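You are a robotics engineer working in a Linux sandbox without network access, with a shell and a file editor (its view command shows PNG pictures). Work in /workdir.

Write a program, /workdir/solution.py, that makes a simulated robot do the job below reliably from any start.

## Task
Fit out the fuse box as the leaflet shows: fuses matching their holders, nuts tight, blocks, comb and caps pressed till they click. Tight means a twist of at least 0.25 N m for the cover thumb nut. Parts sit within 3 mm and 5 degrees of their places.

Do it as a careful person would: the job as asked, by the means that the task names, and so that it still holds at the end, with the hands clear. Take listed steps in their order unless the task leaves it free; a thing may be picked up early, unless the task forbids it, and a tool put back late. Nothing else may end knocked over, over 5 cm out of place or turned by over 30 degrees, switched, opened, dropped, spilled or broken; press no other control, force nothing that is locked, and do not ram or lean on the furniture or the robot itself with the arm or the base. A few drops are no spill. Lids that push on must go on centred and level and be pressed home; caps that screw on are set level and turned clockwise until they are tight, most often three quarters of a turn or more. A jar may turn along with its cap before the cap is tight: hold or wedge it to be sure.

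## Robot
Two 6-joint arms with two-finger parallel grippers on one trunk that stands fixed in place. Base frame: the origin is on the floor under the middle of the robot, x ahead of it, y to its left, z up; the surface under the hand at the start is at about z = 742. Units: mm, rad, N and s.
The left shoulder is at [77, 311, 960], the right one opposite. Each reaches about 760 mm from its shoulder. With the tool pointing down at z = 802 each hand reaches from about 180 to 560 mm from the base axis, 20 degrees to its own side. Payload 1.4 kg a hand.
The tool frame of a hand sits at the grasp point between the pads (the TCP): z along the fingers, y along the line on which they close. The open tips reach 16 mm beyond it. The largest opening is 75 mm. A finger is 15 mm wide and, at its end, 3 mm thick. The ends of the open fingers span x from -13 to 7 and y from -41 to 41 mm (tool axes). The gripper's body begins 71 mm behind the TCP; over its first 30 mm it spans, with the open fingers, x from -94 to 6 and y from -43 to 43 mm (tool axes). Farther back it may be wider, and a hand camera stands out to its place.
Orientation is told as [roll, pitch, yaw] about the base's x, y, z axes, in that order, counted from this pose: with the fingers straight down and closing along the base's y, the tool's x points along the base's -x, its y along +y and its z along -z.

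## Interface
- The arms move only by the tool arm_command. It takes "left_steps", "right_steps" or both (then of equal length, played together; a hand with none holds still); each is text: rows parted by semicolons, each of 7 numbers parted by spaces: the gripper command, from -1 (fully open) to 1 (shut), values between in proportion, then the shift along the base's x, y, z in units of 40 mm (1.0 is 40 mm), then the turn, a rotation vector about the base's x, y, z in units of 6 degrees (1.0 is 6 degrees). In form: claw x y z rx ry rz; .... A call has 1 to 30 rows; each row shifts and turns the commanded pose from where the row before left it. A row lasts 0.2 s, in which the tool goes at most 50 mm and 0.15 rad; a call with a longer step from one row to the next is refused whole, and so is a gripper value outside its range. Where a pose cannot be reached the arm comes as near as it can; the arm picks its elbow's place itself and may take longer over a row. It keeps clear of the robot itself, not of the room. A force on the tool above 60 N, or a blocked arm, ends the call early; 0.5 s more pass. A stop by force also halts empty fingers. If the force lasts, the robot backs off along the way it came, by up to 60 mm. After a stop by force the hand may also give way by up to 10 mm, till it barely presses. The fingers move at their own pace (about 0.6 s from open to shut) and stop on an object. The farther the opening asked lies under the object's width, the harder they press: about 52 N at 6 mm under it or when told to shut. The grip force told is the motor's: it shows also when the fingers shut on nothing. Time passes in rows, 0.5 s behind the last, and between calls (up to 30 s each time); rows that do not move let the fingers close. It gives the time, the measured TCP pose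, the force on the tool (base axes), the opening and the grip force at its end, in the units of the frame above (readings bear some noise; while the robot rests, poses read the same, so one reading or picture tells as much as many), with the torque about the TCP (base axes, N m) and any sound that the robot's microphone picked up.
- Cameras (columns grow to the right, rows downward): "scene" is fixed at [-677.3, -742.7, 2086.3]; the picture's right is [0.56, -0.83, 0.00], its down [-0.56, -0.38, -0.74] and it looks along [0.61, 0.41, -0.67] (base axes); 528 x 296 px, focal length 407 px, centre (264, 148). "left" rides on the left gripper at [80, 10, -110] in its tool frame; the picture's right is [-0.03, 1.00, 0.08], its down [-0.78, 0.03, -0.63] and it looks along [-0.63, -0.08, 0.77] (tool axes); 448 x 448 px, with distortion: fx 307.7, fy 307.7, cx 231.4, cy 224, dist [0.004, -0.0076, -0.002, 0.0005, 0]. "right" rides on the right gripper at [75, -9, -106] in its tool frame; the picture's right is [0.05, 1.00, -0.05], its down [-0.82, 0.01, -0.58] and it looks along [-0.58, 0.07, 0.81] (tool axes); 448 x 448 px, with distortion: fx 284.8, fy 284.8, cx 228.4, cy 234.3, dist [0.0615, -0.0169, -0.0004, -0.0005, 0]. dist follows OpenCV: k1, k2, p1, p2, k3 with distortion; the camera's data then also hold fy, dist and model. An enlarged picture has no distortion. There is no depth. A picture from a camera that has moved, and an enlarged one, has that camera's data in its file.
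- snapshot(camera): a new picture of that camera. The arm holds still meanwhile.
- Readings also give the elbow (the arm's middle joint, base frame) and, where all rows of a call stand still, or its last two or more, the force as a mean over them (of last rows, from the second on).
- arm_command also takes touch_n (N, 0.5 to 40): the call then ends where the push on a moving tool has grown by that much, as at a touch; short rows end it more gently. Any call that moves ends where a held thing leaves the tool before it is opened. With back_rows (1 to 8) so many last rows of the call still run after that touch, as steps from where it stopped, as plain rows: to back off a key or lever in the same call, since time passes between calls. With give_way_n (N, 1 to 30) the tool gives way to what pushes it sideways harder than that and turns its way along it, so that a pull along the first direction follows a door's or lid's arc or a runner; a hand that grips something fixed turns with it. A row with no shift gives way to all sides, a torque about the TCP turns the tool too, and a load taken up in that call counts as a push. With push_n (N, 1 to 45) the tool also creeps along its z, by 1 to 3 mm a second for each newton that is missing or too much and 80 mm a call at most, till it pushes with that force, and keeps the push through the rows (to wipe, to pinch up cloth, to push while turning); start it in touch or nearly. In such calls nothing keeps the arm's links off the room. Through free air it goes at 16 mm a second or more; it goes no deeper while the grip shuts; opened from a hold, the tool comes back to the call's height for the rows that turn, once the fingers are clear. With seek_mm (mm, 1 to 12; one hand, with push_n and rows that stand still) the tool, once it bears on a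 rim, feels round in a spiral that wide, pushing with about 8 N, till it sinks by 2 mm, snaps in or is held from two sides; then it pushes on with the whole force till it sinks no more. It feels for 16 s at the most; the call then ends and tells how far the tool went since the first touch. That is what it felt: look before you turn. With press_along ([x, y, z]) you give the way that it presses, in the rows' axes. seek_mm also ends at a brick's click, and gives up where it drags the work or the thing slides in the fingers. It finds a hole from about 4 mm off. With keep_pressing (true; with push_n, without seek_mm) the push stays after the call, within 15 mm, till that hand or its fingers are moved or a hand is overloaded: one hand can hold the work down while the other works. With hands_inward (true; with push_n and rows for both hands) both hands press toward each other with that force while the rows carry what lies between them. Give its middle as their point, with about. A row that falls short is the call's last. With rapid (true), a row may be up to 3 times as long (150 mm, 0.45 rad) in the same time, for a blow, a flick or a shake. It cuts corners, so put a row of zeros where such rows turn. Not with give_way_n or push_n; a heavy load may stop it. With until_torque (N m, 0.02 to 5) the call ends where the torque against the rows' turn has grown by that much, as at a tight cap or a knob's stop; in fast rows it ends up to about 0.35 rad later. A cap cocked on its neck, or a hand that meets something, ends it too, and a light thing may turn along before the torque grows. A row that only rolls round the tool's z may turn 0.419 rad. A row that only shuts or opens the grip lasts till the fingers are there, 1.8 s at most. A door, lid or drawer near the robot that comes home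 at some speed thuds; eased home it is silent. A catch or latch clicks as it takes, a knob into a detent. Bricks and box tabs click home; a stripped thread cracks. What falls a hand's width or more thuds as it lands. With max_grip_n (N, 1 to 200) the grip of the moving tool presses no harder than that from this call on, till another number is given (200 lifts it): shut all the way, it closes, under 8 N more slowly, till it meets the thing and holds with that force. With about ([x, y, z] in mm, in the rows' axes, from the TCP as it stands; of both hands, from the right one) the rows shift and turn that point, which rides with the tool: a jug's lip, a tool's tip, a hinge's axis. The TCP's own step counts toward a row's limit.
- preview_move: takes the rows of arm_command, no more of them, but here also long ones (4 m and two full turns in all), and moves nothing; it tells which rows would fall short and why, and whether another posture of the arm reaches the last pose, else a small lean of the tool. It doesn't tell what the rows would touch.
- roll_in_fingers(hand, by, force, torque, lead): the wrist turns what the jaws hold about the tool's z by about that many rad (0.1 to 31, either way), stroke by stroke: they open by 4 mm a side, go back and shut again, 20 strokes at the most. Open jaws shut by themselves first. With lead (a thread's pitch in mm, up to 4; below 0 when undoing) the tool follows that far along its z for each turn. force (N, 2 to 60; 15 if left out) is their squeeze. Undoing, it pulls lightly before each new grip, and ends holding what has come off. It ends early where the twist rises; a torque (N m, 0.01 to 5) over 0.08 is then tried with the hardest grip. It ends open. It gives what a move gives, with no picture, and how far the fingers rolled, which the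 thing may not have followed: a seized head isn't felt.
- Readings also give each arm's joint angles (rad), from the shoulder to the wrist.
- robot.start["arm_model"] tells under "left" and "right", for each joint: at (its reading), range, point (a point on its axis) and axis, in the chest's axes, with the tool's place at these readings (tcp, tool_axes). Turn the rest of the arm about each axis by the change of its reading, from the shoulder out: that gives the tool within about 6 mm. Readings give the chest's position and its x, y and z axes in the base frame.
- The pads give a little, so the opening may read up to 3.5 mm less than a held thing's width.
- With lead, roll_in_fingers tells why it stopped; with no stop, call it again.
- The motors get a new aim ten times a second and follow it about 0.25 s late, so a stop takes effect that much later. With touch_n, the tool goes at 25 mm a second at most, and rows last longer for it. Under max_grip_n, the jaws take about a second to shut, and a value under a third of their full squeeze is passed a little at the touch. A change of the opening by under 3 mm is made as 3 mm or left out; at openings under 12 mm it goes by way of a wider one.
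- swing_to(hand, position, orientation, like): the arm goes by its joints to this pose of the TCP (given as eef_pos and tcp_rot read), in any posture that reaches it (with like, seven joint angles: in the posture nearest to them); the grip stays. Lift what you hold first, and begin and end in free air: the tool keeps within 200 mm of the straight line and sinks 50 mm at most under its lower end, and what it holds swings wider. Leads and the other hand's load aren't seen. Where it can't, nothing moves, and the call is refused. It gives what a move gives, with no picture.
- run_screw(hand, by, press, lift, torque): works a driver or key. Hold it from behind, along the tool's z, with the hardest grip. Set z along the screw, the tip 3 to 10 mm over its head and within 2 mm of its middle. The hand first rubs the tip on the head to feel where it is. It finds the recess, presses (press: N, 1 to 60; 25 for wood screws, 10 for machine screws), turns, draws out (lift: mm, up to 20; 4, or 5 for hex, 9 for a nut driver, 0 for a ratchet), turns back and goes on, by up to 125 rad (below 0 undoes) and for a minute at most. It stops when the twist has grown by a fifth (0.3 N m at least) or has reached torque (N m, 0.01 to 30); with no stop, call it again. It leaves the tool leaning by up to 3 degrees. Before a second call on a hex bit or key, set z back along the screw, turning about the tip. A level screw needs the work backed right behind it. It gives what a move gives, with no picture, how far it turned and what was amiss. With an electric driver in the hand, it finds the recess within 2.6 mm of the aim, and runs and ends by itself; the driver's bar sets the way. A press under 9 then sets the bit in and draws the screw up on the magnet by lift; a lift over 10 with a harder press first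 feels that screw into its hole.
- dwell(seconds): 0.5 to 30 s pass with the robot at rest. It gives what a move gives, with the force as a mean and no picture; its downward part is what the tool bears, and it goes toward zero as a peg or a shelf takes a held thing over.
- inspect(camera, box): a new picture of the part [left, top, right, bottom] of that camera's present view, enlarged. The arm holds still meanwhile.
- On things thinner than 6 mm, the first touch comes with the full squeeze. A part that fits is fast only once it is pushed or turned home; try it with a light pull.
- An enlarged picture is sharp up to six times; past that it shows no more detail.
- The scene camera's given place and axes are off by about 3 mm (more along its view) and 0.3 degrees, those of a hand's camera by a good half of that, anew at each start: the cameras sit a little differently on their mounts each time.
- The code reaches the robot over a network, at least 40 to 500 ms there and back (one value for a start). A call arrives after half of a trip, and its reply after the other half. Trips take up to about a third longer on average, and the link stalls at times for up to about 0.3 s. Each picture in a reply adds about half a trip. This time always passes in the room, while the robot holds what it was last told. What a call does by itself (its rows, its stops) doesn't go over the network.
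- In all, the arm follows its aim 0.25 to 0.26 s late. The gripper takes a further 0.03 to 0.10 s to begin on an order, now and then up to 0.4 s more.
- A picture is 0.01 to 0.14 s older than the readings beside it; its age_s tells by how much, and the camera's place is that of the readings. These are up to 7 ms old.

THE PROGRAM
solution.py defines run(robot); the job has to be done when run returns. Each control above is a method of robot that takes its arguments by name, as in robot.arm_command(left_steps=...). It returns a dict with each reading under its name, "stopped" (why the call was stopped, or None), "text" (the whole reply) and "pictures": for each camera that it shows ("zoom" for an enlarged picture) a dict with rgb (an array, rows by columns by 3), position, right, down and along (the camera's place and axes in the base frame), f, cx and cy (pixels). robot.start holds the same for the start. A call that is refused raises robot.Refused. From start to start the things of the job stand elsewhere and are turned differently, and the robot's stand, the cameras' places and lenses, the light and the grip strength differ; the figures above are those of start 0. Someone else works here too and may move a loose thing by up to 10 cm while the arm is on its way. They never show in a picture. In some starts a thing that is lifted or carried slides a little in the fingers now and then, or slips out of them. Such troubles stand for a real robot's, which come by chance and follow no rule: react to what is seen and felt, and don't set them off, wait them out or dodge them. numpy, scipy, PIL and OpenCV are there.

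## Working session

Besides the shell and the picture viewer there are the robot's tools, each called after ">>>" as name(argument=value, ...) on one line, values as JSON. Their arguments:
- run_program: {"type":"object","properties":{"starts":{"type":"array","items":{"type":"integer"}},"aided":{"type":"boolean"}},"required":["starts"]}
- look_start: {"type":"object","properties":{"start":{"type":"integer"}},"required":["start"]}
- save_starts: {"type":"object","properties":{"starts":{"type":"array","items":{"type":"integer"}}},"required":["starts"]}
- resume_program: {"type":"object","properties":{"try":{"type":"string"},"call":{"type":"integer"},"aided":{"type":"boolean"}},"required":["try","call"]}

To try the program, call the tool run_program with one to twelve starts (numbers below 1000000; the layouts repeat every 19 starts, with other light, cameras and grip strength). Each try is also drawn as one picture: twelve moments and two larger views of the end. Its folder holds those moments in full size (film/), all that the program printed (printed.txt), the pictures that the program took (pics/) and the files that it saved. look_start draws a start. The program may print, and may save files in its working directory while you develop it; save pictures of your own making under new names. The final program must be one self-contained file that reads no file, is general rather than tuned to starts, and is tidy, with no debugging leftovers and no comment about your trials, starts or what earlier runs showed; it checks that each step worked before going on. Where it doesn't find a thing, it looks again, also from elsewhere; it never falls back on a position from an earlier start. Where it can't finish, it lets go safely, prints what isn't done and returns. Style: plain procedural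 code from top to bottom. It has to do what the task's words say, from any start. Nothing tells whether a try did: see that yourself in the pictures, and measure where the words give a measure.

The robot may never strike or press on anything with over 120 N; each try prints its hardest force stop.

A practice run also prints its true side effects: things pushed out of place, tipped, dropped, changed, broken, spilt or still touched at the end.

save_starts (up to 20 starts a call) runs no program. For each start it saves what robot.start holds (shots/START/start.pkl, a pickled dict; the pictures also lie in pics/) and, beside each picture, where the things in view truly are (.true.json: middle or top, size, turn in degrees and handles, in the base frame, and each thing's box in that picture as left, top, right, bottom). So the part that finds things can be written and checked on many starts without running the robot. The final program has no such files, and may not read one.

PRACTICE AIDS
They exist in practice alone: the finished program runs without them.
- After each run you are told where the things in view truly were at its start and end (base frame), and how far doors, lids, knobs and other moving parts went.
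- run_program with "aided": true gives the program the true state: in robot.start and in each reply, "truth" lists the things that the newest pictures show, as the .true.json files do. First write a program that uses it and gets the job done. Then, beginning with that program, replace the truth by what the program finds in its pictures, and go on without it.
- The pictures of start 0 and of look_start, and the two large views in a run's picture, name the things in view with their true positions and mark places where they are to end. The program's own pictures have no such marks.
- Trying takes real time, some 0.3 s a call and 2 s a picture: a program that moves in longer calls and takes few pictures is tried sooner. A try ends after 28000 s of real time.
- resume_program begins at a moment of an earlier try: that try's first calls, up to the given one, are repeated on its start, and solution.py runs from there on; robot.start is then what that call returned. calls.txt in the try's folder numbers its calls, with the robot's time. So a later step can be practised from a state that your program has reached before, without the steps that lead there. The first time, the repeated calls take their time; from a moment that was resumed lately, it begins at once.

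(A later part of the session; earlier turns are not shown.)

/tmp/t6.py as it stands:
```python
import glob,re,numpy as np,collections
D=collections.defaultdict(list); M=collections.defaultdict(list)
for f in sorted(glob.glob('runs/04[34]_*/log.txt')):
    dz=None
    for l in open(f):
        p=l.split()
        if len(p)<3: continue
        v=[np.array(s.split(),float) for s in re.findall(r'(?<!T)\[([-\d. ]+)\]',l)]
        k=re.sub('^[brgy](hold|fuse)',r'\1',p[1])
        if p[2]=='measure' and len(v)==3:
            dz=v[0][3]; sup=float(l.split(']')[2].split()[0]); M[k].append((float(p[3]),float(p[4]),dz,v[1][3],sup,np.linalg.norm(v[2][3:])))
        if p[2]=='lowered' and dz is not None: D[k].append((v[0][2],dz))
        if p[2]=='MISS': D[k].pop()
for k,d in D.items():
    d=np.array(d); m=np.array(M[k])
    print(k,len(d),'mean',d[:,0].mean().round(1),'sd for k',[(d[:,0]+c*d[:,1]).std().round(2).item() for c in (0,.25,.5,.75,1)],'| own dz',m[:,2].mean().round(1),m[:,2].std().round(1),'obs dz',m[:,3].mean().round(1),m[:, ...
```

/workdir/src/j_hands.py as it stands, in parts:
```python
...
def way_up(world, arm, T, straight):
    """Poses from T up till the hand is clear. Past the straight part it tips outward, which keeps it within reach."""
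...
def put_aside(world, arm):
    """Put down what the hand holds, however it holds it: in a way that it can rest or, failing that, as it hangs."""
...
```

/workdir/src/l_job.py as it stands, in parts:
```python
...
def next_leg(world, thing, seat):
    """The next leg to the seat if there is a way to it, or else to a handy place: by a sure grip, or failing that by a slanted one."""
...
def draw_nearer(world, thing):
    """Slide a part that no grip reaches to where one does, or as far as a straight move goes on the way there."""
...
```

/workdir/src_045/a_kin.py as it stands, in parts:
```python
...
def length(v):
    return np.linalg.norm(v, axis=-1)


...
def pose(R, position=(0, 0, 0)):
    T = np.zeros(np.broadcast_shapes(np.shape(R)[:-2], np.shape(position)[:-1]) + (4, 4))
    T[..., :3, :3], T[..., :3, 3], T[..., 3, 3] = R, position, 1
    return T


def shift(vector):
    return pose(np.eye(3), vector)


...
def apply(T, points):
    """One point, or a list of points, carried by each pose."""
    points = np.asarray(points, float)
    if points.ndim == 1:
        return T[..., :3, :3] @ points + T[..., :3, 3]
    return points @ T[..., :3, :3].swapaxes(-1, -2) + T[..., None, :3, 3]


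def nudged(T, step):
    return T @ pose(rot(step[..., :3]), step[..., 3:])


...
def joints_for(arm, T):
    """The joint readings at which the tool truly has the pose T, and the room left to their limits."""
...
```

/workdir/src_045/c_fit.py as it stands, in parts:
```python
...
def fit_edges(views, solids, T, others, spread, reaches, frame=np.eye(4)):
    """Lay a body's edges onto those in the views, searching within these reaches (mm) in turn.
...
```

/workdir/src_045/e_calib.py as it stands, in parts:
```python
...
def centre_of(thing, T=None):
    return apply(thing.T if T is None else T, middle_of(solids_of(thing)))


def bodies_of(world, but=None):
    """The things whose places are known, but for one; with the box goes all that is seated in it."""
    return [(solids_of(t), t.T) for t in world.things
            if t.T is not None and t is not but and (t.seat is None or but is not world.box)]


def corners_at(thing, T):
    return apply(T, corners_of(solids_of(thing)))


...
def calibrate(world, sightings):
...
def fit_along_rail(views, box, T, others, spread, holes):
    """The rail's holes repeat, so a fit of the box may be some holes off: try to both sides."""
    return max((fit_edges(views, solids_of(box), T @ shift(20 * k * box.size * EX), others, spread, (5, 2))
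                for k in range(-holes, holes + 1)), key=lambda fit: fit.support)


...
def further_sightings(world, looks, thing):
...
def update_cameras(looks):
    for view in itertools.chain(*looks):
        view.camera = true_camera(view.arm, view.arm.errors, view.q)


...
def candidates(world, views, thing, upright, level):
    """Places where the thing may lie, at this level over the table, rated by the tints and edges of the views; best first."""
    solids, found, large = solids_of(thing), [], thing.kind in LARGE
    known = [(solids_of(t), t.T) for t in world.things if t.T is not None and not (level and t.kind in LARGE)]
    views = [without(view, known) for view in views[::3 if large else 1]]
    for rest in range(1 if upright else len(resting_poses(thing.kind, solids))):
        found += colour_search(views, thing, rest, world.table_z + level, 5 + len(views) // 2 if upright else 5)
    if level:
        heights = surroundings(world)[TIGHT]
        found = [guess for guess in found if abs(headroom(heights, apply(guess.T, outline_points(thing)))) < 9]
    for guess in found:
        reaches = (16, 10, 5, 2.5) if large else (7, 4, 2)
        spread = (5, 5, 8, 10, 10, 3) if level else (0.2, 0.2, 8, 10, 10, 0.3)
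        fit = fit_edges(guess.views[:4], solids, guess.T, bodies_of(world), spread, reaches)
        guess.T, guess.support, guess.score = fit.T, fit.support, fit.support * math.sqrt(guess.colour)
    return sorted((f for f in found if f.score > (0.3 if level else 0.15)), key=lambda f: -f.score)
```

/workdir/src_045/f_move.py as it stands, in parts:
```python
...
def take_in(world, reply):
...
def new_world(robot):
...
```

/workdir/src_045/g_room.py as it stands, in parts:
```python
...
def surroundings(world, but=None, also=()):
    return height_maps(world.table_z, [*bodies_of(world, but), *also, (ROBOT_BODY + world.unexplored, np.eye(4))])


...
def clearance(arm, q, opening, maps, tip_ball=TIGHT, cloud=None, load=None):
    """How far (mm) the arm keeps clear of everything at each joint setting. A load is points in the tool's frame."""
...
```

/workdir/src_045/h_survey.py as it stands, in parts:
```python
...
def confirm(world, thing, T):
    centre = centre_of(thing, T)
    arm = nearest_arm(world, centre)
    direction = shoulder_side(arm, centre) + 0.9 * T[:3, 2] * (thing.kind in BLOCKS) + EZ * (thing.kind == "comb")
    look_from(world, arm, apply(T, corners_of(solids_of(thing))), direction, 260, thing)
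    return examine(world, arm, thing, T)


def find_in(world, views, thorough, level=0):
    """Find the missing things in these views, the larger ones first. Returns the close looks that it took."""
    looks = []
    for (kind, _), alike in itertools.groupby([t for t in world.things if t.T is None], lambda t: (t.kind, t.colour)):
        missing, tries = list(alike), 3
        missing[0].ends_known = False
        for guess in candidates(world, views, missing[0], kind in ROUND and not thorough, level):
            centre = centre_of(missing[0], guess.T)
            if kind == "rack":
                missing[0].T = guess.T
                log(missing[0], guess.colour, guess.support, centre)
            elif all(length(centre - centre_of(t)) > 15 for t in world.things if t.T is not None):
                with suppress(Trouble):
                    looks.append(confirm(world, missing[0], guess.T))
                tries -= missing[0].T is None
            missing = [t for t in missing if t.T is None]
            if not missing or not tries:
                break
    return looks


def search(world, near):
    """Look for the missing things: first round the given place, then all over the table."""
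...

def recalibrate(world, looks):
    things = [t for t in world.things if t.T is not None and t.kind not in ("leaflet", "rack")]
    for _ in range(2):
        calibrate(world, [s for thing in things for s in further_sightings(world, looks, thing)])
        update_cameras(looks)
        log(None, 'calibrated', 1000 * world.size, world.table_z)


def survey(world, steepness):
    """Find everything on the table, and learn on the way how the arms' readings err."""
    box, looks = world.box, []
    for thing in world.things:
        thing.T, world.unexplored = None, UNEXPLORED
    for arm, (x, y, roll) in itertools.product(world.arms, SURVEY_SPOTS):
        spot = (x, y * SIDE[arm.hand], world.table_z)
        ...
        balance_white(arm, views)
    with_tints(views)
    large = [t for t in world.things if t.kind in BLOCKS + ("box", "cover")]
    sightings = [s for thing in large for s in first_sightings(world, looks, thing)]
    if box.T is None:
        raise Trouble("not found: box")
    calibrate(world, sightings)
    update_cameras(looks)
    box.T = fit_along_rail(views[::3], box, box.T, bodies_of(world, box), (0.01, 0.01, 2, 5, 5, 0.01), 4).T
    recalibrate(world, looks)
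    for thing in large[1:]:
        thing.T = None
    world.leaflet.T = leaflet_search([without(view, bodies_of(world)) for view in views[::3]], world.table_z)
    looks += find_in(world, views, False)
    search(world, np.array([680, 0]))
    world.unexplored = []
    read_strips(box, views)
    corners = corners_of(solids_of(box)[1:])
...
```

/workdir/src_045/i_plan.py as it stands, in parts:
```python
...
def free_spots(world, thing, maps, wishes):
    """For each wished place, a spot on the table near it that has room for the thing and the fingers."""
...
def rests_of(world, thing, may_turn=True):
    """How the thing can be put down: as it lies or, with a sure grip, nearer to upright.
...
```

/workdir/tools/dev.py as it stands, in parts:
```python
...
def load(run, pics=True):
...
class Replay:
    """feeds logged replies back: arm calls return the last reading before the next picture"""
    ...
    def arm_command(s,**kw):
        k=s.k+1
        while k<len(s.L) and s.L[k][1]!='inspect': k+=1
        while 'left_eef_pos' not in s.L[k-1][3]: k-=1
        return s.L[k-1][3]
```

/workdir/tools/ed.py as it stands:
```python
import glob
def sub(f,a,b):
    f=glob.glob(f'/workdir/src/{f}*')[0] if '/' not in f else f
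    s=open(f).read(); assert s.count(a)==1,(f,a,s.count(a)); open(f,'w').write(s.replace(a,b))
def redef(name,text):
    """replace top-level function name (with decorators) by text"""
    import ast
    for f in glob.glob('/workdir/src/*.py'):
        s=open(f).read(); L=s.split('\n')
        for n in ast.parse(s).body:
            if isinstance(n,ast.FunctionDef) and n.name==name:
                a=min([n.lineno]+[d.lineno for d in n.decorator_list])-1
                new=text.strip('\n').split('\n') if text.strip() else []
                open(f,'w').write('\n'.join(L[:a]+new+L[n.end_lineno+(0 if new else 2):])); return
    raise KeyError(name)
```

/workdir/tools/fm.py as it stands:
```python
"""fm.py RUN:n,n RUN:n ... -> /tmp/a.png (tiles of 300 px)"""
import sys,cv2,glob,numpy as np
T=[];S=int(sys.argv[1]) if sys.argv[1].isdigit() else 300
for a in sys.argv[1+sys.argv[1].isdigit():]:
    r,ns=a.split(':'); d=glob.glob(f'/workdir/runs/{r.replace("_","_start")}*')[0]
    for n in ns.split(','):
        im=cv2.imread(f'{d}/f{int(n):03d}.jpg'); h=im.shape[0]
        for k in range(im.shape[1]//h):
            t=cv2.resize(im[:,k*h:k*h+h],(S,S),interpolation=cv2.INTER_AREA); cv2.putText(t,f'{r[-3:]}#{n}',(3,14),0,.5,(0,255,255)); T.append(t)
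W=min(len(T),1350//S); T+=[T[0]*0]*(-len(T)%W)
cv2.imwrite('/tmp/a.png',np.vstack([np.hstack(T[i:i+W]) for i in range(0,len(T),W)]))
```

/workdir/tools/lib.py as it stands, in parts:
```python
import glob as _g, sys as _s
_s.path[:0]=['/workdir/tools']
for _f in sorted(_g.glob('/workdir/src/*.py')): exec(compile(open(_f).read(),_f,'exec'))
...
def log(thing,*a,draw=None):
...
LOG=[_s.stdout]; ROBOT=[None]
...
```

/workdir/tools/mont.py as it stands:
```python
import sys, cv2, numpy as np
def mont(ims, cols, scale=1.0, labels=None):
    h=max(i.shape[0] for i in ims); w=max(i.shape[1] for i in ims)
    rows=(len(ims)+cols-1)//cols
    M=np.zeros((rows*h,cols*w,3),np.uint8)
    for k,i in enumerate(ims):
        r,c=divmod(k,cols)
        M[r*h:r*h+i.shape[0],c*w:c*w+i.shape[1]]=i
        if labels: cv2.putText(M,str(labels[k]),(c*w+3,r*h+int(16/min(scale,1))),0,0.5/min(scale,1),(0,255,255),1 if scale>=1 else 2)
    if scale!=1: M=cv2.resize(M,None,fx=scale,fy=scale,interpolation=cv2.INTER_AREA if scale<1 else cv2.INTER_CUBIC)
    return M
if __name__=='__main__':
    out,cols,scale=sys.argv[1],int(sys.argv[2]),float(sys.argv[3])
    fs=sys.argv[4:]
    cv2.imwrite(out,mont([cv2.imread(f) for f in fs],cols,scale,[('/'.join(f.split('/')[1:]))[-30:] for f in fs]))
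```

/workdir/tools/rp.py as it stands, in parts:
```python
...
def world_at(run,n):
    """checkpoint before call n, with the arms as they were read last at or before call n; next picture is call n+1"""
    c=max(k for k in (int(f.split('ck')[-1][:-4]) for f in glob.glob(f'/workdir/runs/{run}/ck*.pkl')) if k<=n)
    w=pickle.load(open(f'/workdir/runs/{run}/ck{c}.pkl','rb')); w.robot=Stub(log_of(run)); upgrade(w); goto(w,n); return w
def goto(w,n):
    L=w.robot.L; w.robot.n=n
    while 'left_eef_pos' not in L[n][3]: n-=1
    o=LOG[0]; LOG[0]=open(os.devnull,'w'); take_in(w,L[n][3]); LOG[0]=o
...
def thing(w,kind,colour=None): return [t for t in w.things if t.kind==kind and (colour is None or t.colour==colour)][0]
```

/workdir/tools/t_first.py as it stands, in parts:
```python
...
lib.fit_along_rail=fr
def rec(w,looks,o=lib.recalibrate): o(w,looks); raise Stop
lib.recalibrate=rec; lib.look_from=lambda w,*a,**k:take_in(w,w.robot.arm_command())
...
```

View /tmp/a.png

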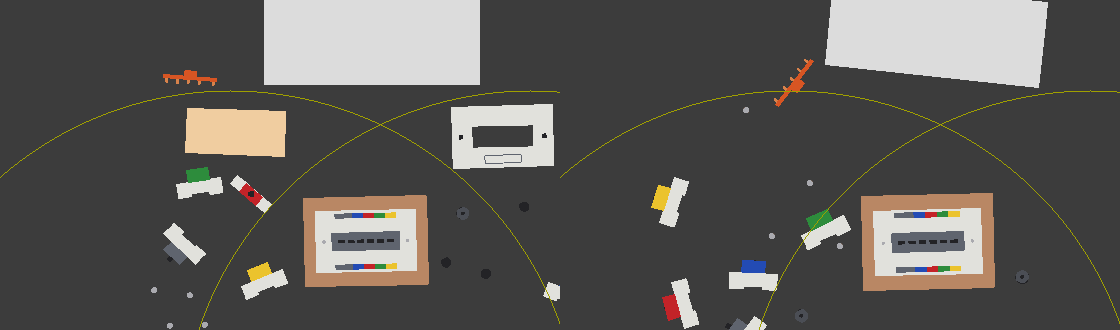

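```bash
cd /workdir && sed -n 110,195p src/g_room.py; grep -n "def joints_for" -A22 src/a_kin.py; grep -n "def strain" -A5 src/*.py; cat /tmp/first_a.txt /tmp/first_b.txt | awk '{print $1,$2,$6}' | sed 's/_start/:/' | tr '\n' ';'
```

```text
def way_to(arm, goal, maps, cloud, detours=0):
    """The stops of a short and clear way to a joint setting, with the arm drawn up and in as far as needed; or None."""
    load, chance = load_of(arm), np.random.default_rng(0)

    def drawn_in(q, share, stray):
        q = np.concatenate([q[:1], FOLDED if share > 1 else q[1:4] + share * (TUCKED - q[1:4]), q[4:]])
        return np.clip(q + chance.normal(0, stray, 6), JOINT_LOW + 0.02, JOINT_HIGH - 0.02)

    def narrowest(stops):
        path = np.concatenate([spaced(a, b, 0.03) for a, b in zip([arm.q] + stops, stops)])
        room = clearance(arm, path, max(arm.gap, arm.opening), maps, HAND_BALL, cloud, load)
        return (room - np.linspace(min(room[0] - 3, 20), min(room[-1] - 3, 20), len(room))).min()

    best = (-12, None)
    for stray, shares in itertools.product([0] + [0.3] * detours, sorted(itertools.product((0, 0.2, 0.5, 1, 2), repeat=2), key=sum)):
        if best[0] < (-4 if stray else 0):
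            stops = [drawn_in(q, share, stray) for q, share in zip((arm.q, goal), shares) if share or stray] + [goal]
            best = max(best, (narrowest(stops), stops), key=lambda way: way[0])
    return best[1]


def travel(world, arm, goal):
    stops = way_to(arm, goal, surroundings(world, arm.held), arm_cloud(other_arm(world, arm)), 10)
    if stops is None:
        raise Trouble(f"the {arm.hand} arm has no clear way")
    arm.bias = 0.0
    play(world, arm, stops, 0.7 if arm.held else 1.0, 2)


def park(world, arm):
    """Take the arm out of the way. Hanging free there, it also shows whether a stop has left its command elsewhere than noted."""
    goal = np.array([1.2 * SIDE[arm.hand], *TUCKED, 0, 0])
    if length(arm.q - goal) > 0.1:
        travel(world, arm, goal)
    if length(difference(*arm_chain(arm.hand, np.array([arm.q, arm.command]))[0]) / np.repeat([1.7 * DEG, 8], 3)) > 1:
        log(None, 'RESYNC', arm.hand, difference(*arm_chain(arm.hand, np.array([arm.q, arm.command]))[0]) / np.repeat([DEG, 1], 3))
        arm.command = arm.q


def strain(room):
    """A cost that grows as the joints come near their limits."""
    return np.where(room > 0.02, 0.03 / np.maximum(room, 0.02), np.inf)


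def in_sight(eye, points, bodies):
    """Which of these points the bodies leave in sight of an eye."""
    depth = cast(points - eye, [(solids, shift(-eye) @ T) for solids, T in bodies])[0]
    return depth > 1 - 2 / length(points - eye)


def viewpoint(world, arm, points, dislike, distance, but=None, roll=None, elbow=None):
    """Joints at which the hand's camera sees these points beyond its fingers, from about this distance.

    Dislike gives a cost for each direction from the points to the camera."""
    other, centre = other_arm(world, arm), points.mean(0)
    grid = np.array([(around, down, twist, distance * factor) for down in np.arange(0, 81, 10) * DEG
                     for around in np.linspace(0, 2 * math.pi, int(1 + 24 * math.sin(down)), endpoint=False)
                     for twist in np.arange(0, 360, 24) * DEG for factor in (1, 1.25, 1.6)])
    cameras = shift(centre) @ spin(EZ, grid[:, 0]) @ spin(EY, math.pi + grid[:, 1]) @ spin(EZ, grid[:, 2])
    cameras = cameras @ shift(-grid[:, 3:] * EZ) @ spin(EX, -0.32)
    q, room = joints_for(arm, cameras @ inverse(arm.mount))
    eyes = cameras[:, :3, 3]
    cost = dislike(unit(eyes - centre)) + grid[:, 3] / distance + strain(room - 0.05)
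    cost += 0.05 * length(q - arm.q) if roll is None else 0.6 * np.abs(q[:, 5] - roll)
    cost += 0 if elbow is None else 8 * np.abs(q[:, 2] - elbow)
    maps, cloud, bodies = surroundings(world), arm_cloud(other), bodies_of(world, but) + [hand_body(other)]
    least, best = np.inf, None
    for batch in np.array_split(np.argsort(cost), 40):
        if cost[batch[0]] < least:
            for k in batch[clearance(arm, q[batch], FULL_OPENING, maps, HAND_BALL, cloud) > 25]:
                total = cost[k] + (cost[k] < least and 3 * (1 - in_sight(eyes[k], points, bodies).mean()))
                if total < least and way_to(arm, q[k], maps, cloud):
                    least, best = total, q[k]
    if best is None:
        raise Trouble(f"the {arm.hand} camera has no place to look from")
    return best


def look_from(world, arm, points, direction, distance, but=None, **posture):
    """With the other arm out of the way, bring the camera to look at these points from about this direction."""
    park(world, other_arm(world, arm))
    arm.opening = FULL_OPENING
    travel(world, arm, viewpoint(world, arm, np.array(points), lambda d: 2 * length(d - unit(direction)), distance, but, **posture))
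177:def joints_for(arm, T):
178-    """The joint readings at which the tool truly has the pose T, and the room left to their limits."""
179-    true = arm_joints(arm.hand, T)[0]
180-    q = true - arm.errors[:6]
181-    for _ in range(3):
182-        q = true - joint_errors(arm.hand, arm.errors, np.maximum(q, JOINT_LOW + 0.01))
183-    bend = np.minimum(q, true)[..., 2] - ELBOW_BEND
184-    return q, np.where(bend > 0, np.minimum(np.minimum(q - JOINT_LOW, JOINT_HIGH - q).min(-1), bend ** 2), -0.01)
src/g_room.py:150:def strain(room):
src/g_room.py-151-    """A cost that grows as the joints come near their limits."""
src/g_room.py-152-    return np.where(room > 0.02, 0.03 / np.maximum(room, 0.02), np.inf)
src/g_room.py-153-
src/g_room.py-154-
src/g_room.py-155-def in_sight(eye, points, bodies):
041:209 +0:60/47 1.5;041:212 +0:61/46 2.3;041:213 +0:59/48 2.6;041:214 +0:48/37 0.9;041:218 +0:62/49 1.0;041:227 +0:55/41 1.1;044:272 +0:58/44 0.8;044:273 +0:46/39 0.8;044:274 +0:61/48 1.1;044:275 +0:61/48 1.0;044:276 +0:53/41 1.1;
```

```bash
cd /workdir && cat > /tmp/t5.py <<'E'
import sys; sys.path[:0]=['/workdir/tools']
from rp import *
import lib,time
lib.log=lambda *a,**k:None
w=world_at('045_start294',372); t=thing(w,'comb'); leg=next_leg(w,t,None); a=leg.arm
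a.rest=rests_of(w,t)[0]
a.grasp=nudged(nudged(leg.grip,np.array([0,-.7*DEG,0,-3.9,0,.1])),np.array([15.9*DEG,-.7*DEG,.9*DEG,1.7,5.3,2.1])); a.held=t; a.opening=0; goto(w,387)
def pd(w,a,place):
    T=place@a.grasp; print(place[:3,3],T[:3,2],joints_for(a,T)); print(way_up(w,a,T,12)[:,:3,3])
lib.put_down=pd
put_aside(w,a)
print(free_spots(w,t,surroundings(w,t,w.reserved),HANDY_PLACES))
E
python3 /tmp/t5.py; python3 tools/fm.py 400 045_294:44,45,46
```

```text
[585.72 396.28 781.7 ] [-0.  0. -1.] (array([ 0.17,  1.3 ,  0.38,  1.42,  0.03, -0.23]), array(-0.01))
[[570.   390.   822.55]]
[(np.int64(570), np.int64(390), 738.8147586647765), (np.int64(460), np.int64(-320), 738.8147586647765), (np.int64(560), np.int64(400), 738.8147586647765), (np.int64(590), np.int64(-590), 738.8147586647765)]
```

View /tmp/a.png

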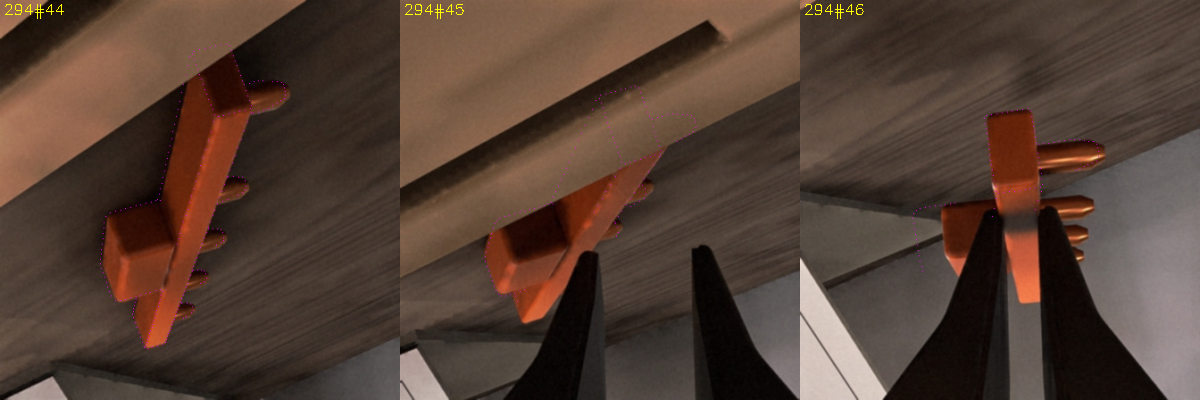

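```bash
cd /workdir && for r in $(cat v/first_runs.txt); do n=${r##*start}; echo "L$((n%19)) ${r:5:3}:$n $(grep -E '^[0-9]+ rack' $r/log.txt | cut -d' ' -f3-)"; done | sort -V | awk '{printf "%s; ", $0} NR%3==0{print ""}'; echo; python3 - <<'E'
import json
for s in range(19):
    for c in ('scene',):
        import glob
        for f in glob.glob(f'/workdir/shots/{s}/pics/*{c}*.true.json'):
            t=json.load(open(f)); t=t['things'] if isinstance(t,dict) else t
            print(s,[(a['centre'][:2]) for a in t if a['name']=='fuse rack'],end=' ')
E
sed -n 1,130p src/d_find.py; grep -n "rack" src/b_shapes.py
```

```text
L0 041:209 .74 .81 [631 210 756] ; L0 043:228 .79 .81 [631 210 752] ; L0 044:266 .79 .86 [630 209 756] ; 
L1 043:229 .78 .67 [605 349 746] ; L1 045:286 .81 .83 [604 348 746] ; L2 043:230 .79 .82 [563 395 748] ; 
L2 045:287 .71 .85 [567 394 750] ; L3 041:212 .84 .78 [659 421 748] ; L3 043:231 .82 .87 [659 425 747] ; 
L3 045:288 .81 .81 [661 421 749] ; L4 041:213 .85 .91 [630 229 746] ; L4 043:232 .85 .81 [631 228 747] ; 
L4 045:289 .86 .82 [629 229 747] ; L5 041:214 .86 .76 [679 290 746] ; L5 043:233 .80 .76 [676 288 749] ; 
L5 044:271 .83 .82 [674 290 748] ; L5 045:290 .84 .74 [676 288 750] ; L6 043:234 .71 .70 [617 301 751] ; 
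L6 044:272 .74 .74 [613 310 751] ; L7 044:273 .85 .64 [622 268 746] ; L7 045:292 .85 .87 [634 297 738] ; 
L8 043:236 .82 .81 [603 277 751] ; L8 044:274 .80 .75 [602 278 751] ; L9 041:218 .72 .79 [648 296 748] ; 
L9 042:237 .77 .78 [647 295 747] ; L9 043:256 .78 .58 [653 293 749] ; L9 044:275 .81 .82 [647 295 747] ; 
L9 045:294 .70 .40 [249 -782 751] ; L10 044:276 .77 .59 [557 252 750] ; L11 044:277 .81 .83 [521 255 760] ; 
L11 045:296 .60 .64 [148 -758 758] ; L12 043:240 .83 .87 [639 258 743] ; L12 045:297 .85 .86 [639 255 743] ; 
L13 044:279 .90 .78 [619 345 755] ; L13 045:298 .86 .84 [621 341 756] ; L14 044:280 .77 .94 [606 205 739] ; 
L15 044:281 .76 .80 [606 288 746] ; L16 043:244 .85 .71 [618 417 744] ; L16 044:282 .82 .86 [618 415 748] ; 
L17 043:245 .77 .76 [609 232 750] ; L17 045:302 .63 .81 [610 230 749] ; L18 041:227 .83 .72 [650 197 743] ; 
L18 042:246 .76 .72 [653 197 741] ; L18 045:303 .84 .64 [652 197 741] ; 
0 [] 1 [] 2 [] 3 [] 4 [] 5 [] 6 [] 7 [] 8 [] 9 [] 10 [] 11 [[519.0, 252.0]] 12 [] 13 [] 14 [] 15 [] 16 [] 17 [] 18 [] 

# ---------------------------------------------------------------------------
# Finding things by their colours
# ---------------------------------------------------------------------------
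TINTS = ("table", "white", "grey", "black", "blue", "red", "green", "yellow", "orange", "wood", "hidden")
HIDDEN = TINTS.index("hidden")
SHOWS_AS = {
    "white": {"white": 1, "grey": 0.5}, "grey": {"grey": 1, "black": 0.7, "table": 0.4, "blue": 0},
    "black": {"black": 1, "grey": 0.5, "table": -0.3}, "steel": {"white": 1, "grey": 1, "black": 0.5, "table": 0},
    "blue": {"blue": 1}, "red": {"red": 1, "orange": 0.5}, "green": {"green": 1}, "yellow": {"yellow": 1, "wood": 0},
    "orange": {"orange": 1, "red": 0.7}, "board": {"wood": 1, "orange": 0.5, "yellow": 0.5, "table": 0},
    "gloss": {"black": 1, "grey": 1, "white": 0.3, "table": -0.2},
    "pine": {"wood": 1, "yellow": 0.3, "white": 0.2}, "paper": {**dict.fromkeys(TINTS, 0), "white": 1, "table": -1},
}


def outline_mask(view, bodies, margin=0):
    """The pixels that these bodies (posed in the camera's frame) cover."""
    mask = np.zeros(view.image.shape[:2], np.uint8)
    for solids, T in bodies:
        for s in solids:
            corners = apply(T, s.corners)
            if corners[:, 2].max() > 1:
                cv2.fillConvexPoly(mask, cv2.convexHull(project(view, corners).clip(-3e4, 3e4).astype(np.int32)), 1)
    return cv2.dilate(mask, np.ones((2 * margin + 1,) * 2, np.uint8)) > 0


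def tint_map(view):
    """The tint of each pixel, with a hidden border."""
    hue, saturation, value = cv2.split(cv2.cvtColor(view.image * view.arm.gains, cv2.COLOR_RGB2HSV))
    hidden = outline_mask(view, view.riders)
    table = np.percentile(np.append(value[~hidden & ((saturation > 0.12) | (value < 130))], 100), 30)
    small = cv2.resize(np.where(hidden, table, np.minimum(value, 1.5 * table)).astype(np.uint8), None, fx=0.25, fy=0.25)
    around = cv2.resize(cv2.medianBlur(small, 2 * int(view.f / 50) + 1), value.shape[::-1])
    hue = (hue + 30) % 360 - 30
    vivid = saturation * value / (value + 12)
    tests = {
        "hidden": hidden,
        "blue": (hue > 205) & (hue < 255) & (vivid > 0.36), "green": (hue > 85) & (hue < 170) & (vivid > 0.25),
        "red": (hue < 10) & (vivid > 0.45), "orange": (hue < 28) & (vivid > 0.62),
        "yellow": (hue > 36) & (hue < 70) & (vivid > 0.52),
        "wood": (hue > 8) & (hue < 65) & (vivid > 0.13) & (value > 1.5 * table),
        "black": value < 0.68 * around, "white": (vivid < 0.22) & (value > 1.55 * table),
        "grey": (vivid < 0.4 * min(np.median(vivid[~hidden]), 0.25)) | ((hue > 170) & (hue < 280)),
    }
    tints = np.select(list(tests.values()), [TINTS.index(name) for name in tests]).astype(np.uint8)
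    tints[[0, -1]] = tints[:, [0, -1]] = HIDDEN
    return tints


@functools.lru_cache(None)
def colour_probes(kind, colour, size, rest):
    """For nine ways of looking at a resting thing: points on it and round it, and what each tint scores there."""
    solids = shape(kind, colour, size)
    T = resting_poses(kind, solids)[rest]
    names = [name for name in SHOWS_AS if any(s.paint == name for s in solids)]
    own = [max(SHOWS_AS[name], key=SHOWS_AS[name].get) for name in names if name != "black" or len(names) == 1]
    rules = [(SHOWS_AS[name], -1) for name in names] + [({tint: -1 for tint in own}, 1)]
    table = np.array([[rule.get(tint, other) for tint in TINTS[:HIDDEN]] + [0] for rule, other in rules], np.float32)
    cameras = np.array([rot(EZ, k * math.pi / 4) @ rot(EX, math.pi + 0.6 * (k > 0)) for k in range(9)])
    random, points, rows = np.random.default_rng(0), [], []
    for R in cameras:
        camera = pose(R, -450 * R[:, 2])
        seen = apply(inverse(camera) @ T, corners_of(solids))
        flat = seen[:, :2] / seen[:, 2:]
        step = math.sqrt(np.ptp(flat, axis=0).prod()) / 36
        grid = np.meshgrid(*(np.arange(a - 8 * step, b + 8 * step, step) for a, b in zip(flat.min(0), flat.max(0))), [1.0])
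        rays = np.concatenate(grid, -1)
        depth, _, paint, _ = cast(rays.reshape(-1, 3), [(solids, inverse(camera) @ T)])
        depth = depth.reshape(rays.shape[:2])
        away, nearest = ndimage.distance_transform_edt(np.isinf(depth), return_indices=True)
        groups = [(paint == PAINT[name]).all(1) for name in names] + [((away > 3) & (away < 8)).ravel()]
        chance = sum(group / math.sqrt(group.sum() + 5) for group in groups)
        picked = random.choice(len(chance), 130, replace=False, p=chance / chance.sum())
        points.append(apply(inverse(T) @ camera, (rays * depth[tuple(nearest)][..., None]).reshape(-1, 3)[picked]))
        rows.append(np.argmax(groups, 0)[picked])
    return Record(T=T, points=np.array(points, np.float32), rows=np.array(rows), table=table,
                  towards=-cameras[:, :, 2] @ T[:3, :3])


def tints_at(view, points):
    """The tints at points that are given in the camera's frame."""
    at = (project(view, points) + 0.5).clip(0, len(view.tints) - 1).astype(int)
    return view.tints[at[..., 1], at[..., 0]]


def clearness(view, points):
    """How much a view's word counts for at these points: more when it is near, enlarged and steep."""
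    towards = view.camera[:3, 3] - points
    return view.f * towards[..., 2] / length(towards) ** 2


def colour_scores(view, probes, poses):
    """How well the view's tints agree with a thing at each of these poses (up to 1), and the share that shows."""
    T = inverse(view.camera) @ poses
    way = (inverse(T)[:, :3, 3] @ probes.towards.T).argmax(1)
    tints = tints_at(view, apply(T.astype(np.float32), probes.points[way]))
    return probes.table[probes.rows[way], tints].mean(1), (tints != HIDDEN).mean(1)


def tint_plan(views, tints, height, step):
    """A plan of the table at this height: the share of views that see these tints in each cell; and the cells' places."""
    grid = np.array([[step, 0, 170], [0, step, -780], [0, 0, height], [0, 0, 1]])
    ballots = np.stack([np.isin(TINTS, tints), np.array(TINTS) != "hidden"], 1).astype(np.uint8)
    votes = np.zeros((1560 // step, 780 // step, 2))
    for view in views:
        lens = np.array([[view.f, 0, view.centre[0]], [0, view.f, view.centre[1]], [0, 0, 1]])
        votes += ballots[cv2.warpPerspective(view.tints, lens @ inverse(view.camera)[:3] @ grid, votes.shape[1::-1],
                                             flags=cv2.WARP_INVERSE_MAP | cv2.INTER_NEAREST, borderValue=HIDDEN)]
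    return votes[..., 0] / np.maximum(votes[..., 1], 1), grid


def leaflet_search(views, table_z):
    """The leaflet leans back from a line on the table, with white behind that line and none before or beside it."""
    shares, grid = tint_plan(views, ("white", "grey"), table_z, 5)
    probes = np.array([(x, y, np.sign(x)) for x in (-30, -8, 8, 30) for y in range(-180, 181, 20)]
                      + [(x, y, -1) for x in (5, 10, 15) for y in (-260, -235, 235, 260)])
    places = np.array(list(itertools.product(range(620, 920, 8), range(-400, 401, 16), [table_z], range(-45, 46, 3))))
    poses = pose(rot(EZ, places[:, 3] * DEG), places[:, :3])
    cells = ((apply(poses, probes)[..., :2] - grid[:2, 2]) / 5 + 0.5).astype(int).clip(0, np.array(shares.shape[::-1]) - 1)
    scores = shares[cells[..., 1], cells[..., 0]] @ probes[:, 2]
    return poses[scores.argmax()]


def colour_search(views, thing, rest, table_z, count):
    """The likeliest few places for a thing that rests on the table in this way."""
    probes = colour_probes(thing.kind, thing.colour, thing.size, rest)
    tints, anchor, step, turns = {
        "box": (("grey", "black"), (0, 0, RAIL_Z), 12, 24), "cover": (("white",), (82, 0, COVER_Z), 18, 24),
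55:BLOCKS, ROUND, LARGE = ("isolator", "holder"), ("fuse", "cap", "nut"), ("box", "cover", "rack")
105:    if kind == "rack":
```

```bash
cd /workdir && sed -n 130,165p src/d_find.py; sed -n 105,108p src/b_shapes.py; cat > tools/t_rack.py <<'E'
import sys,glob
sys.path.insert(0,'/workdir/tools')
from rp import *
import lib; from dev import Replay
cv2.setNumThreads(1)
class Stop(Exception): pass
def fi(w,views,*a):
    r=thing(w,'rack'); c=candidates(w,views,r,False,0)
    print(d[5:17],*[f'{g.colour:.2f} {g.support:.2f} {centre_of(r,g.T)[:2].round()};' for g in c[:4]],flush=True); raise Stop
lib.find_in=fi; lib.look_from=lambda w,*a,**k:take_in(w,w.robot.arm_command())
for d in sys.argv[1:]:
    w=new_world(Replay(d)); LOG[0]=open(os.devnull,'w')
    try: survey(w,0)
    except Stop: pass
E
python3 tools/t_rack.py runs/045_start294 runs/045_start296; cat /tmp/first_a.txt /tmp/first_b.txt | awk '{print $1,$2,$6}' | sed 's/_start/:/' | tr '\n' ';'
```

```text
        "box": (("grey", "black"), (0, 0, RAIL_Z), 12, 24), "cover": (("white",), (82, 0, COVER_Z), 18, 24),
        "rack": (("wood",), (0, 0, 20), 15, 24),
        "isolator": (("white",), (0, 0, 18), 9, 24), "holder": ((thing.colour,), (0, 0, 42), 7, 24),
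        "comb": (("orange", "red"), (0, 0, 17), 5, 48), "fuse": ((thing.colour,), (0, 0, 19), 3, 24 if rest else 1),
    }.get(thing.kind, (("black", "grey"), (0, 0, 9), 4, 12 if rest else 1))
    anchor = apply(probes.T, np.array(anchor) * thing.size)
    shares, grid = tint_plan(views, tints, table_z + anchor[2], step)
    blobs, found = ndimage.label(shares > 0.3, np.ones((3, 3)))[0], []
    moves = np.array(list(itertools.product((0, -step, step), (0, -step, step), (0,), (0, -6 / turns, 6 / turns)[:turns])))

    def rated(places, witnesses):
        poses = pose(rot(EZ, places[:, 3]), places[:, :3]) @ shift(-anchor) @ probes.T
        score, share = np.mean([colour_scores(view, probes, poses) for view in witnesses], 0)
        return score / (0.7 * share + 0.3), poses

    for rows, columns in ndimage.value_indices(blobs, ignore_value=0).values():
        spots = np.stack([columns, rows, np.ones(len(rows))], 1) @ grid[:3].T
        worth = [(clearness(view, spots) * (tints_at(view, apply(inverse(view.camera), spots)) != HIDDEN)).mean()
                 for view in views if len(spots) > 2]
        witnesses = [views[k] for k in np.argsort(worth)[::-1][:6] if worth[k] > 0.15]
        if not witnesses:
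            continue
        places = np.array([(*spot, 2 * math.pi * k / turns) for spot in spots for k in range(turns)])
        scores = rated(places, witnesses[:3])[0]
        for _ in range(3):
            best = places[scores.argmax()]
            if scores.max() < 0.1:
                break
            scores[(length(places[:, :2] - best[:2]) < 4 * step) & (np.cos(places[:, 3] - best[3]) > 0.8)] = -1
            for fineness in (0.5, 0.5, 0.25, 0.12):
                fine, poses = rated(best + fineness * moves, witnesses)
                best = best + fineness * moves[fine.argmax()]
            found.append(Record(colour=fine.max(), T=poses[fine.argmax()], rest=rest, views=witnesses))
    return sorted((f for f in found if f.colour > 0.25), key=lambda f: -f.colour)[:count]
    if kind == "rack":
        return [cuboid(100, 45, (0, 20), "pine")]
    if kind == "isolator":
        return block_shape(17.8, "grey", 53.5) + [cuboid(13, 4.2, (52.5, 63), "black", 0.1, 1)]
045_start294 0.70 0.40 [ 249. -782.]; 0.78 0.32 [651. 297.]; 0.80 0.31 [653. 298.]; 0.65 0.25 [ 398. -816.];
045_start296 0.60 0.64 [ 148. -758.]; 0.77 0.48 [522. 251.]; 0.77 0.48 [522. 251.]; 0.63 0.19 [ 216. -780.];
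041:209 +0:60/47 1.5;041:212 +0:61/46 2.3;041:213 +0:59/48 2.6;041:214 +0:48/37 0.9;041:218 +0:62/49 1.0;041:227 +0:55/41 1.1;042:237 +0:58/45 1.2;042:246 +0:60/46 0.7;043:228 +0:62/49 1.2;043:229 +0:63/48 0.4;043:230 +0:61/47 1.8;043:231 +0:60/46 0.7;043:232 +0:58/46 1.5;043:233 +0:62/49 1.1;043:234 +0:60/47 1.1;043:236 +0:62/49 1.0;043:240 +0:67/54 0.9;043:244 +0:50/37 1.9;043:245 +0:59/47 2.9;044:272 +0:58/44 0.8;044:273 +0:46/39 0.8;044:274 +0:61/48 1.1;044:275 +0:61/48 1.0;044:276 +0:53/41 1.1;044:277 +0:59/45 2.7;044:279 +0:65/51 1.1;044:280 +0:52/41 0.7;044:281 +0:55/43 0.8;044:282 +0:63/49 0.7;045:286 +0:57/44 1.0;045:287 +0:50/39 1.7;045:288 +0:57/42 1.0;045:289 +0:58/47 1.7;045:290 +0:63/51 1.3;045:292 +0:48/47 26.1;045:294 +0:66/52 1.7;045:296 +0:63/48 2.6;
```

```bash
cd /workdir && python3 - <<'E'
import sys; sys.path.insert(0,'tools')
from ed import *
sub('e_','''        reaches = (16, 10, 5, 2.5) if large else (7, 4, 2)
        spread = (5, 5, 8, 10, 10, 3) if level else (0.2, 0.2, 8, 10, 10, 0.3)
        fit = fit_edges(guess.views[:4], solids, guess.T, bodies_of(world), spread, reaches)
''','''        spread = (5, 5, 8, 10, 10, 3) if level else (0.2, 0.2, 8, 10, 10, 0.3)
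        fit = max((fit_edges(guess.views[:4], solids, guess.T, bodies_of(world), spread, reaches)
                   for reaches in ((7, 4, 2), (16, 10, 5, 2))[:1 + large]), key=lambda fit: fit.support)
''')
E
python3 tools/t_rack.py runs/045_start294 runs/045_start296; cat /tmp/first_a.txt /tmp/first_b.txt | awk '{print $1,$2,$6}' | sed 's/_start/:/' | tail -6| tr '\n' ';'
```

```text
045_start294 0.78 0.66 [647. 297.]; 0.70 0.40 [ 249. -782.]; 0.80 0.31 [653. 298.]; 0.65 0.25 [ 398. -816.];
045_start296 0.60 0.64 [ 148. -758.]; 0.77 0.48 [522. 251.]; 0.77 0.48 [522. 251.]; 0.63 0.20 [ 216. -780.];
045:292 +0:48/47 26.1;045:294 +0:66/52 1.7;045:296 +0:63/48 2.6;045:297 +0:52/42 1.1;045:298 +0:57/44 1.5;045:302 +0:56/44 2.5;
```

View /workdir/runs/045_start296/pics/000_scene.png

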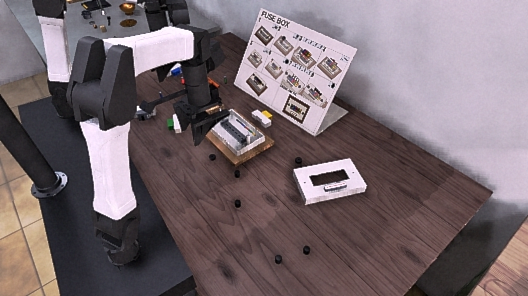

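```bash
cd /workdir && sed -e 's/; raise Stop$/; g=[g for g in c if centre_of(r,g.T)[1]>0][0]; print(g.T); cv2.imwrite("\/tmp\/a.png",np.hstack([draw(v,[(solids_of(r),g.T)]) for v in g.views[:3]])); raise Stop/' tools/t_rack.py > /tmp/t6.py && python3 /tmp/t6.py runs/045_start296
```

```text
045_start296 0.60 0.64 [ 148. -758.]; 0.77 0.48 [522. 251.]; 0.77 0.48 [522. 251.]; 0.63 0.20 [ 216. -780.];
[[  0.05  -1.     0.   522.37]
 [  1.     0.05   0.   251.47]
 [ -0.     0.     1.   748.27]
 [  0.     0.     0.     1.  ]]
```

View /tmp/a.png

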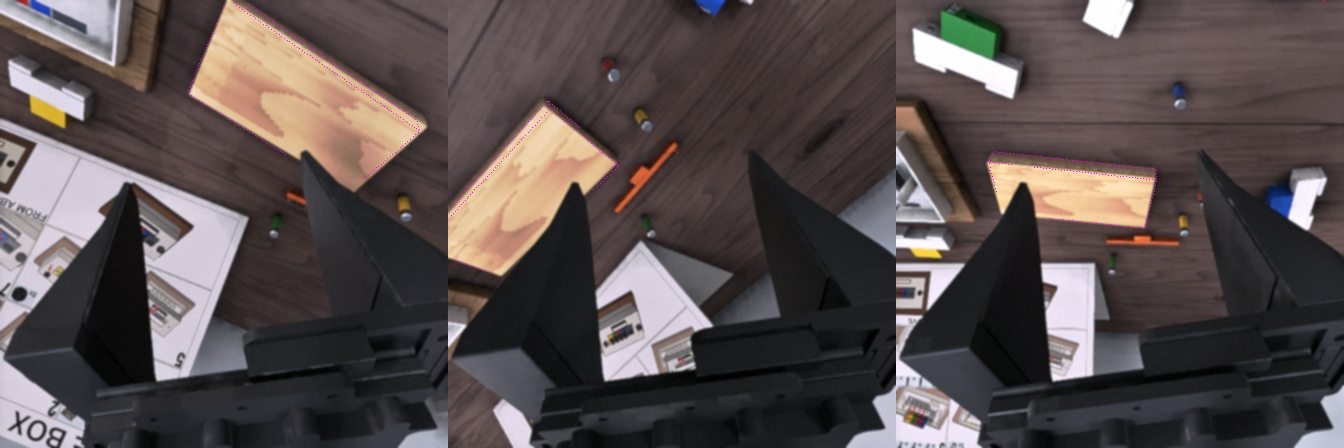

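```bash
cd /workdir && python3 - <<'E'
import sys; sys.path.insert(0,'tools')
from ed import *
sub('e_','''        guess.T, guess.support, guess.score = fit.T, fit.support, fit.support * math.sqrt(guess.colour)
''','''        guess.T, guess.agreeing, guess.score = fit.T, fit.support * fit.seen, fit.support * math.sqrt(guess.colour)
        guess.support = fit.support  # dev
''')
redef('find_in','''
def find_in(world, views, thorough, level=0):
    """Find the missing things in these views, the larger ones first. Returns the close looks that it took."""
    looks = []
    for (kind, _), alike in itertools.groupby([t for t in world.things if t.T is None], lambda t: (t.kind, t.colour)):
        missing, tries = list(alike), 3
        missing[0].ends_known = False
        guesses = candidates(world, views, missing[0], kind in ROUND and not thorough, level)
        for guess in guesses:
            centre = centre_of(missing[0], guess.T)
            if kind == "rack":
                missing[0].T = max(guesses, key=lambda g: g.agreeing * g.colour).T
                log(missing[0], *[(int(g.agreeing), round(g.colour, 2)) for g in guesses], centre_of(missing[0]))
            elif all(length(centre - centre_of(t)) > 15 for t in world.things if t.T is not None):
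                with suppress(Trouble):
                    looks.append(confirm(world, missing[0], guess.T))
                tries -= missing[0].T is None
            missing = [t for t in missing if t.T is None]
            if not missing or not tries:
                break
    return looks
''')
E
sed -i 's/{g.support:.2f}/{g.support:.2f} {g.agreeing:.0f}/' tools/t_rack.py; python3 tools/t_rack.py runs/045_start294 runs/045_start296 runs/044_start276 runs/045_start302
```

```text
045_start294 0.78 0.66 1780 [647. 297.]; 0.70 0.40 310 [ 249. -782.]; 0.80 0.31 820 [653. 298.]; 0.65 0.25 171 [ 398. -816.];
045_start296 0.60 0.64 193 [ 148. -758.]; 0.77 0.48 1001 [522. 251.]; 0.77 0.48 1001 [522. 251.]; 0.63 0.20 125 [ 216. -780.];
044_start276 0.77 0.66 1393 [558. 253.]; 0.77 0.66 1392 [558. 253.]; 0.54 0.38 585 [625. 194.];
045_start302 0.63 0.82 1872 [610. 230.]; 0.63 0.81 1859 [610. 230.]; 0.53 0.31 126 [155. 695.];
```

```bash
cd /workdir && python3 - <<'E'
import sys; sys.path.insert(0,'tools')
from ed import *
redef('recalibrate','''
def recalibrate(world, looks):
    """Each arm finds the box along its rail for itself, so that the two cannot settle some holes apart."""
    box, things = world.box, [t for t in world.things if t.T is not None and t.kind not in ("leaflet", "rack")]
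    for _ in range(3):
        sightings = []
        for arm in world.arms:
            own = [look for look in looks if look[0].arm is arm]
            box.T = fit_along_rail([look[0] for look in own], box, box.T, bodies_of(world, box), (0.01, 0.01, 2, 5, 5, 0.01), 4).T
            sightings += [s for thing in things for s in further_sightings(world, own, thing)]
        calibrate(world, sightings)
        update_cameras(looks)
        log(None, 'calibrated', 1000 * world.size, world.table_z)
''')
sub('h_','''    box.T = fit_along_rail(views[::3], box, box.T, bodies_of(world, box), (0.01, 0.01, 2, 5, 5, 0.01), 4).T
    recalibrate''','''    recalibrate''')
E
(python3 tools/t_first.py runs/045_start292 runs/044_start273 runs/043_start244 runs/041_start214 runs/045_start287 > /tmp/a.txt &  python3 tools/t_first.py runs/045_start297 runs/044_start280 runs/043_start245 runs/045_start296 runs/045_start289 > /tmp/b.txt; wait); cat /tmp/a.txt /tmp/b.txt
```

```text
045_start292 -2:61/55 +2:46/38 +0:64/58 +0:55/46 +0:65/58 +0:58/48 n 6 worst 0.8 mean [-2.6 -0.7  1.2] 19
044_start273 +0:60/48 +0:50/38 +0:64/51 +0:52/40 +0:66/52 +0:53/41 n 6 worst 1.0 mean [-14.3   4.3  -5.8] 24
043_start244 +0:58/43 +0:46/36 +0:60/45 +0:60/46 +0:60/45 +0:60/46 n 6 worst 1.9 mean [ 1.8 -1.1  3.7] 23
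041_start214 +0:48/36 +0:49/40 +0:50/37 +0:50/41 +0:49/37 +0:50/41 n 6 worst 0.9 mean [-3.1 -0.4  0.1] 25
045_start287 +0:52/41 +0:44/37 +0:54/41 +0:52/42 +0:54/41 +0:52/42 n 7 worst 1.7 mean [ 3.8 -0.2  4.2] 27
045_start297 +0:52/42 +0:62/50 +0:73/60 +0:60/49 +0:73/60 +0:60/48 n 7 worst 1.0 mean [-7.   2.7  0.1] 25
044_start280 +0:49/37 +0:54/43 +0:69/56 +0:65/51 +0:69/56 +0:65/51 n 6 worst 0.7 mean [-2.6 -0.5  0.9] 25
043_start245 +0:59/44 +0:59/48 +0:64/47 +0:55/45 +0:65/47 +0:55/44 n 7 worst 2.5 mean [-1.7  1.3  1.6] 23
045_start296 +0:60/45 +0:65/56 +0:64/49 +0:67/55 +0:64/49 +0:67/55 n 6 worst 4.8 mean [0.5 0.9 2.2] 23
045_start289 +0:61/48 +0:56/47 +0:63/51 +0:57/49 +0:63/50 +0:57/49 n 6 worst 1.7 mean [-3.7 -0.6  1.9] 25
```

```bash
cd /workdir && grep -n "def set_on_level" -A16 src/*.py | cut -d- -f3- ; cat > /tmp/t7.py <<'E'
import sys; sys.path[:0]=['/workdir/tools']
from rp import *
import lib,time
lib.log=lambda *a,**k:None
w=world_at('045_start290',371); t=thing(w,'comb')
o=lib.drag_start
def ds(w,t,move,points,op):
    r=o(w,t,move,points,op); print(move,r[0] and r[0].hand); return r
lib.drag_start=ds
lib.drag=lambda w,a,s,m,o,p:print('  drag',m.round(),a.hand,s[:3,2].round(2),p,'q2',joints_for(a,s)[0][2].round(2),apply(s,14*EZ)-centre_of(t))
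try: draw_nearer(w,t)
except Trouble as e: print(e)
t=thing(w,'comb'); print(corners_at(t,t.T).min(0),corners_at(t,t.T).max(0))
a=w.arms[0]; maps=surroundings(w,t)
for y in (340,380,420,460):
  for x in range(830,750,-2):
    turns = np.array(list(itertools.product(range(-60, 61, 5), range(-85, -39, 3), range(0, 360, 15)))) * DEG
    T=shift((x,y,w.table_z+4))@pose(Rotation.from_euler("ZYZ", turns).as_matrix() @ TOOL_DOWN)@shift(-14*EZ)
    q,room=joints_for(a,T); ok=room>.02
    if ok.any():
        c=clearance(a,q[ok],0,maps)
        if c.max()>0: print(y,x,turns[ok][c>0][:3]/DEG,q[ok][c>0][0]); break
print(ELBOW_BEND,JOINT_LOW)
E
python3 /tmp/t7.py
```

```text
src/b_shapes.py:133:def set_on_level(solids, T):
    """The pose T, shifted to touch a level top at height 0 with its middle over the origin."""
    return shift((*-apply(T, middle_of(solids))[:2], -apply(T, corners_of(solids))[:, 2].min())) @ T


def resting_poses(kind, solids):
    """The ways a thing can lie on a level top; upright comes first."""
    turns = {"holder": [(EY, 90), (EY, 180), (EX, 90)], "isolator": [(EY, 90), (EX, 90)], "fuse": [(EY, 90)],
             "cap": [(EY, 90), (EY, 180)], "nut": [(EY, 90), (EY, 180)], "comb": [(EX, 90), (EX, -90)]}.get(kind, [])
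    return [set_on_level(solids, spin(axis, angle * DEG)) for axis, angle in [(EZ, 0)] * (kind != "comb") + turns]


@functools.lru_cache(None)
def gripper_shape(gap):
    """What the gripper hides from its own camera, with a margin."""
    solids = [cuboid((-94, 8), 65, (-100, -60), "black", 0)]
    for s in (-1, 1):
[-80 100   0] None
[-60  80   0] None
[-80 120   0] None
[-60 100   0] None
[-40  60   0] None
[-40  80   0] None
[-100  140    0] None
[-60 120   0] None
[-40 100   0] None
[-100  160    0] None
[-80 140   0] None
[-40  40   0] None
no hand reaches the comb
[768.48 326.12 738.48] [798.21 433.39 748.31]
0.2402 [-2.5  -1.53  0.24 -1.53 -1.53 -2.06]
```

```bash
cd /workdir && sed -i 's/w.table_z+4/w.table_z+8.5/; s/^try: draw_nearer(w,t)/try: pass/' /tmp/t7.py && python3 /tmp/t7.py
```

```text
[768.48 326.12 738.48] [798.21 433.39 748.31]
340 796 [[-15. -52. 270.]
 [-10. -52. 270.]] [ 0.06  1.53  0.54  0.16 -0.26 -1.8 ]
380 792 [[ -5. -52. 270.]
 [ 15. -52.  90.]
 [ 20. -52.  90.]] [ 0.09  1.52  0.56  0.13 -0.14 -1.71]
420 802 [[-15. -67. 300.]
 [ 10. -64.  90.]] [ 0.22  1.6   0.54 -0.15 -0.44 -1.28]
460 800 [[ 20. -64.  90.]
 [ 25. -64.  90.]
 [ 30. -64.  90.]] [ 0.26  1.62  0.54 -0.16  0.09  1.58]
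0.2402 [-2.5  -1.53  0.24 -1.53 -1.53 -2.06]
```

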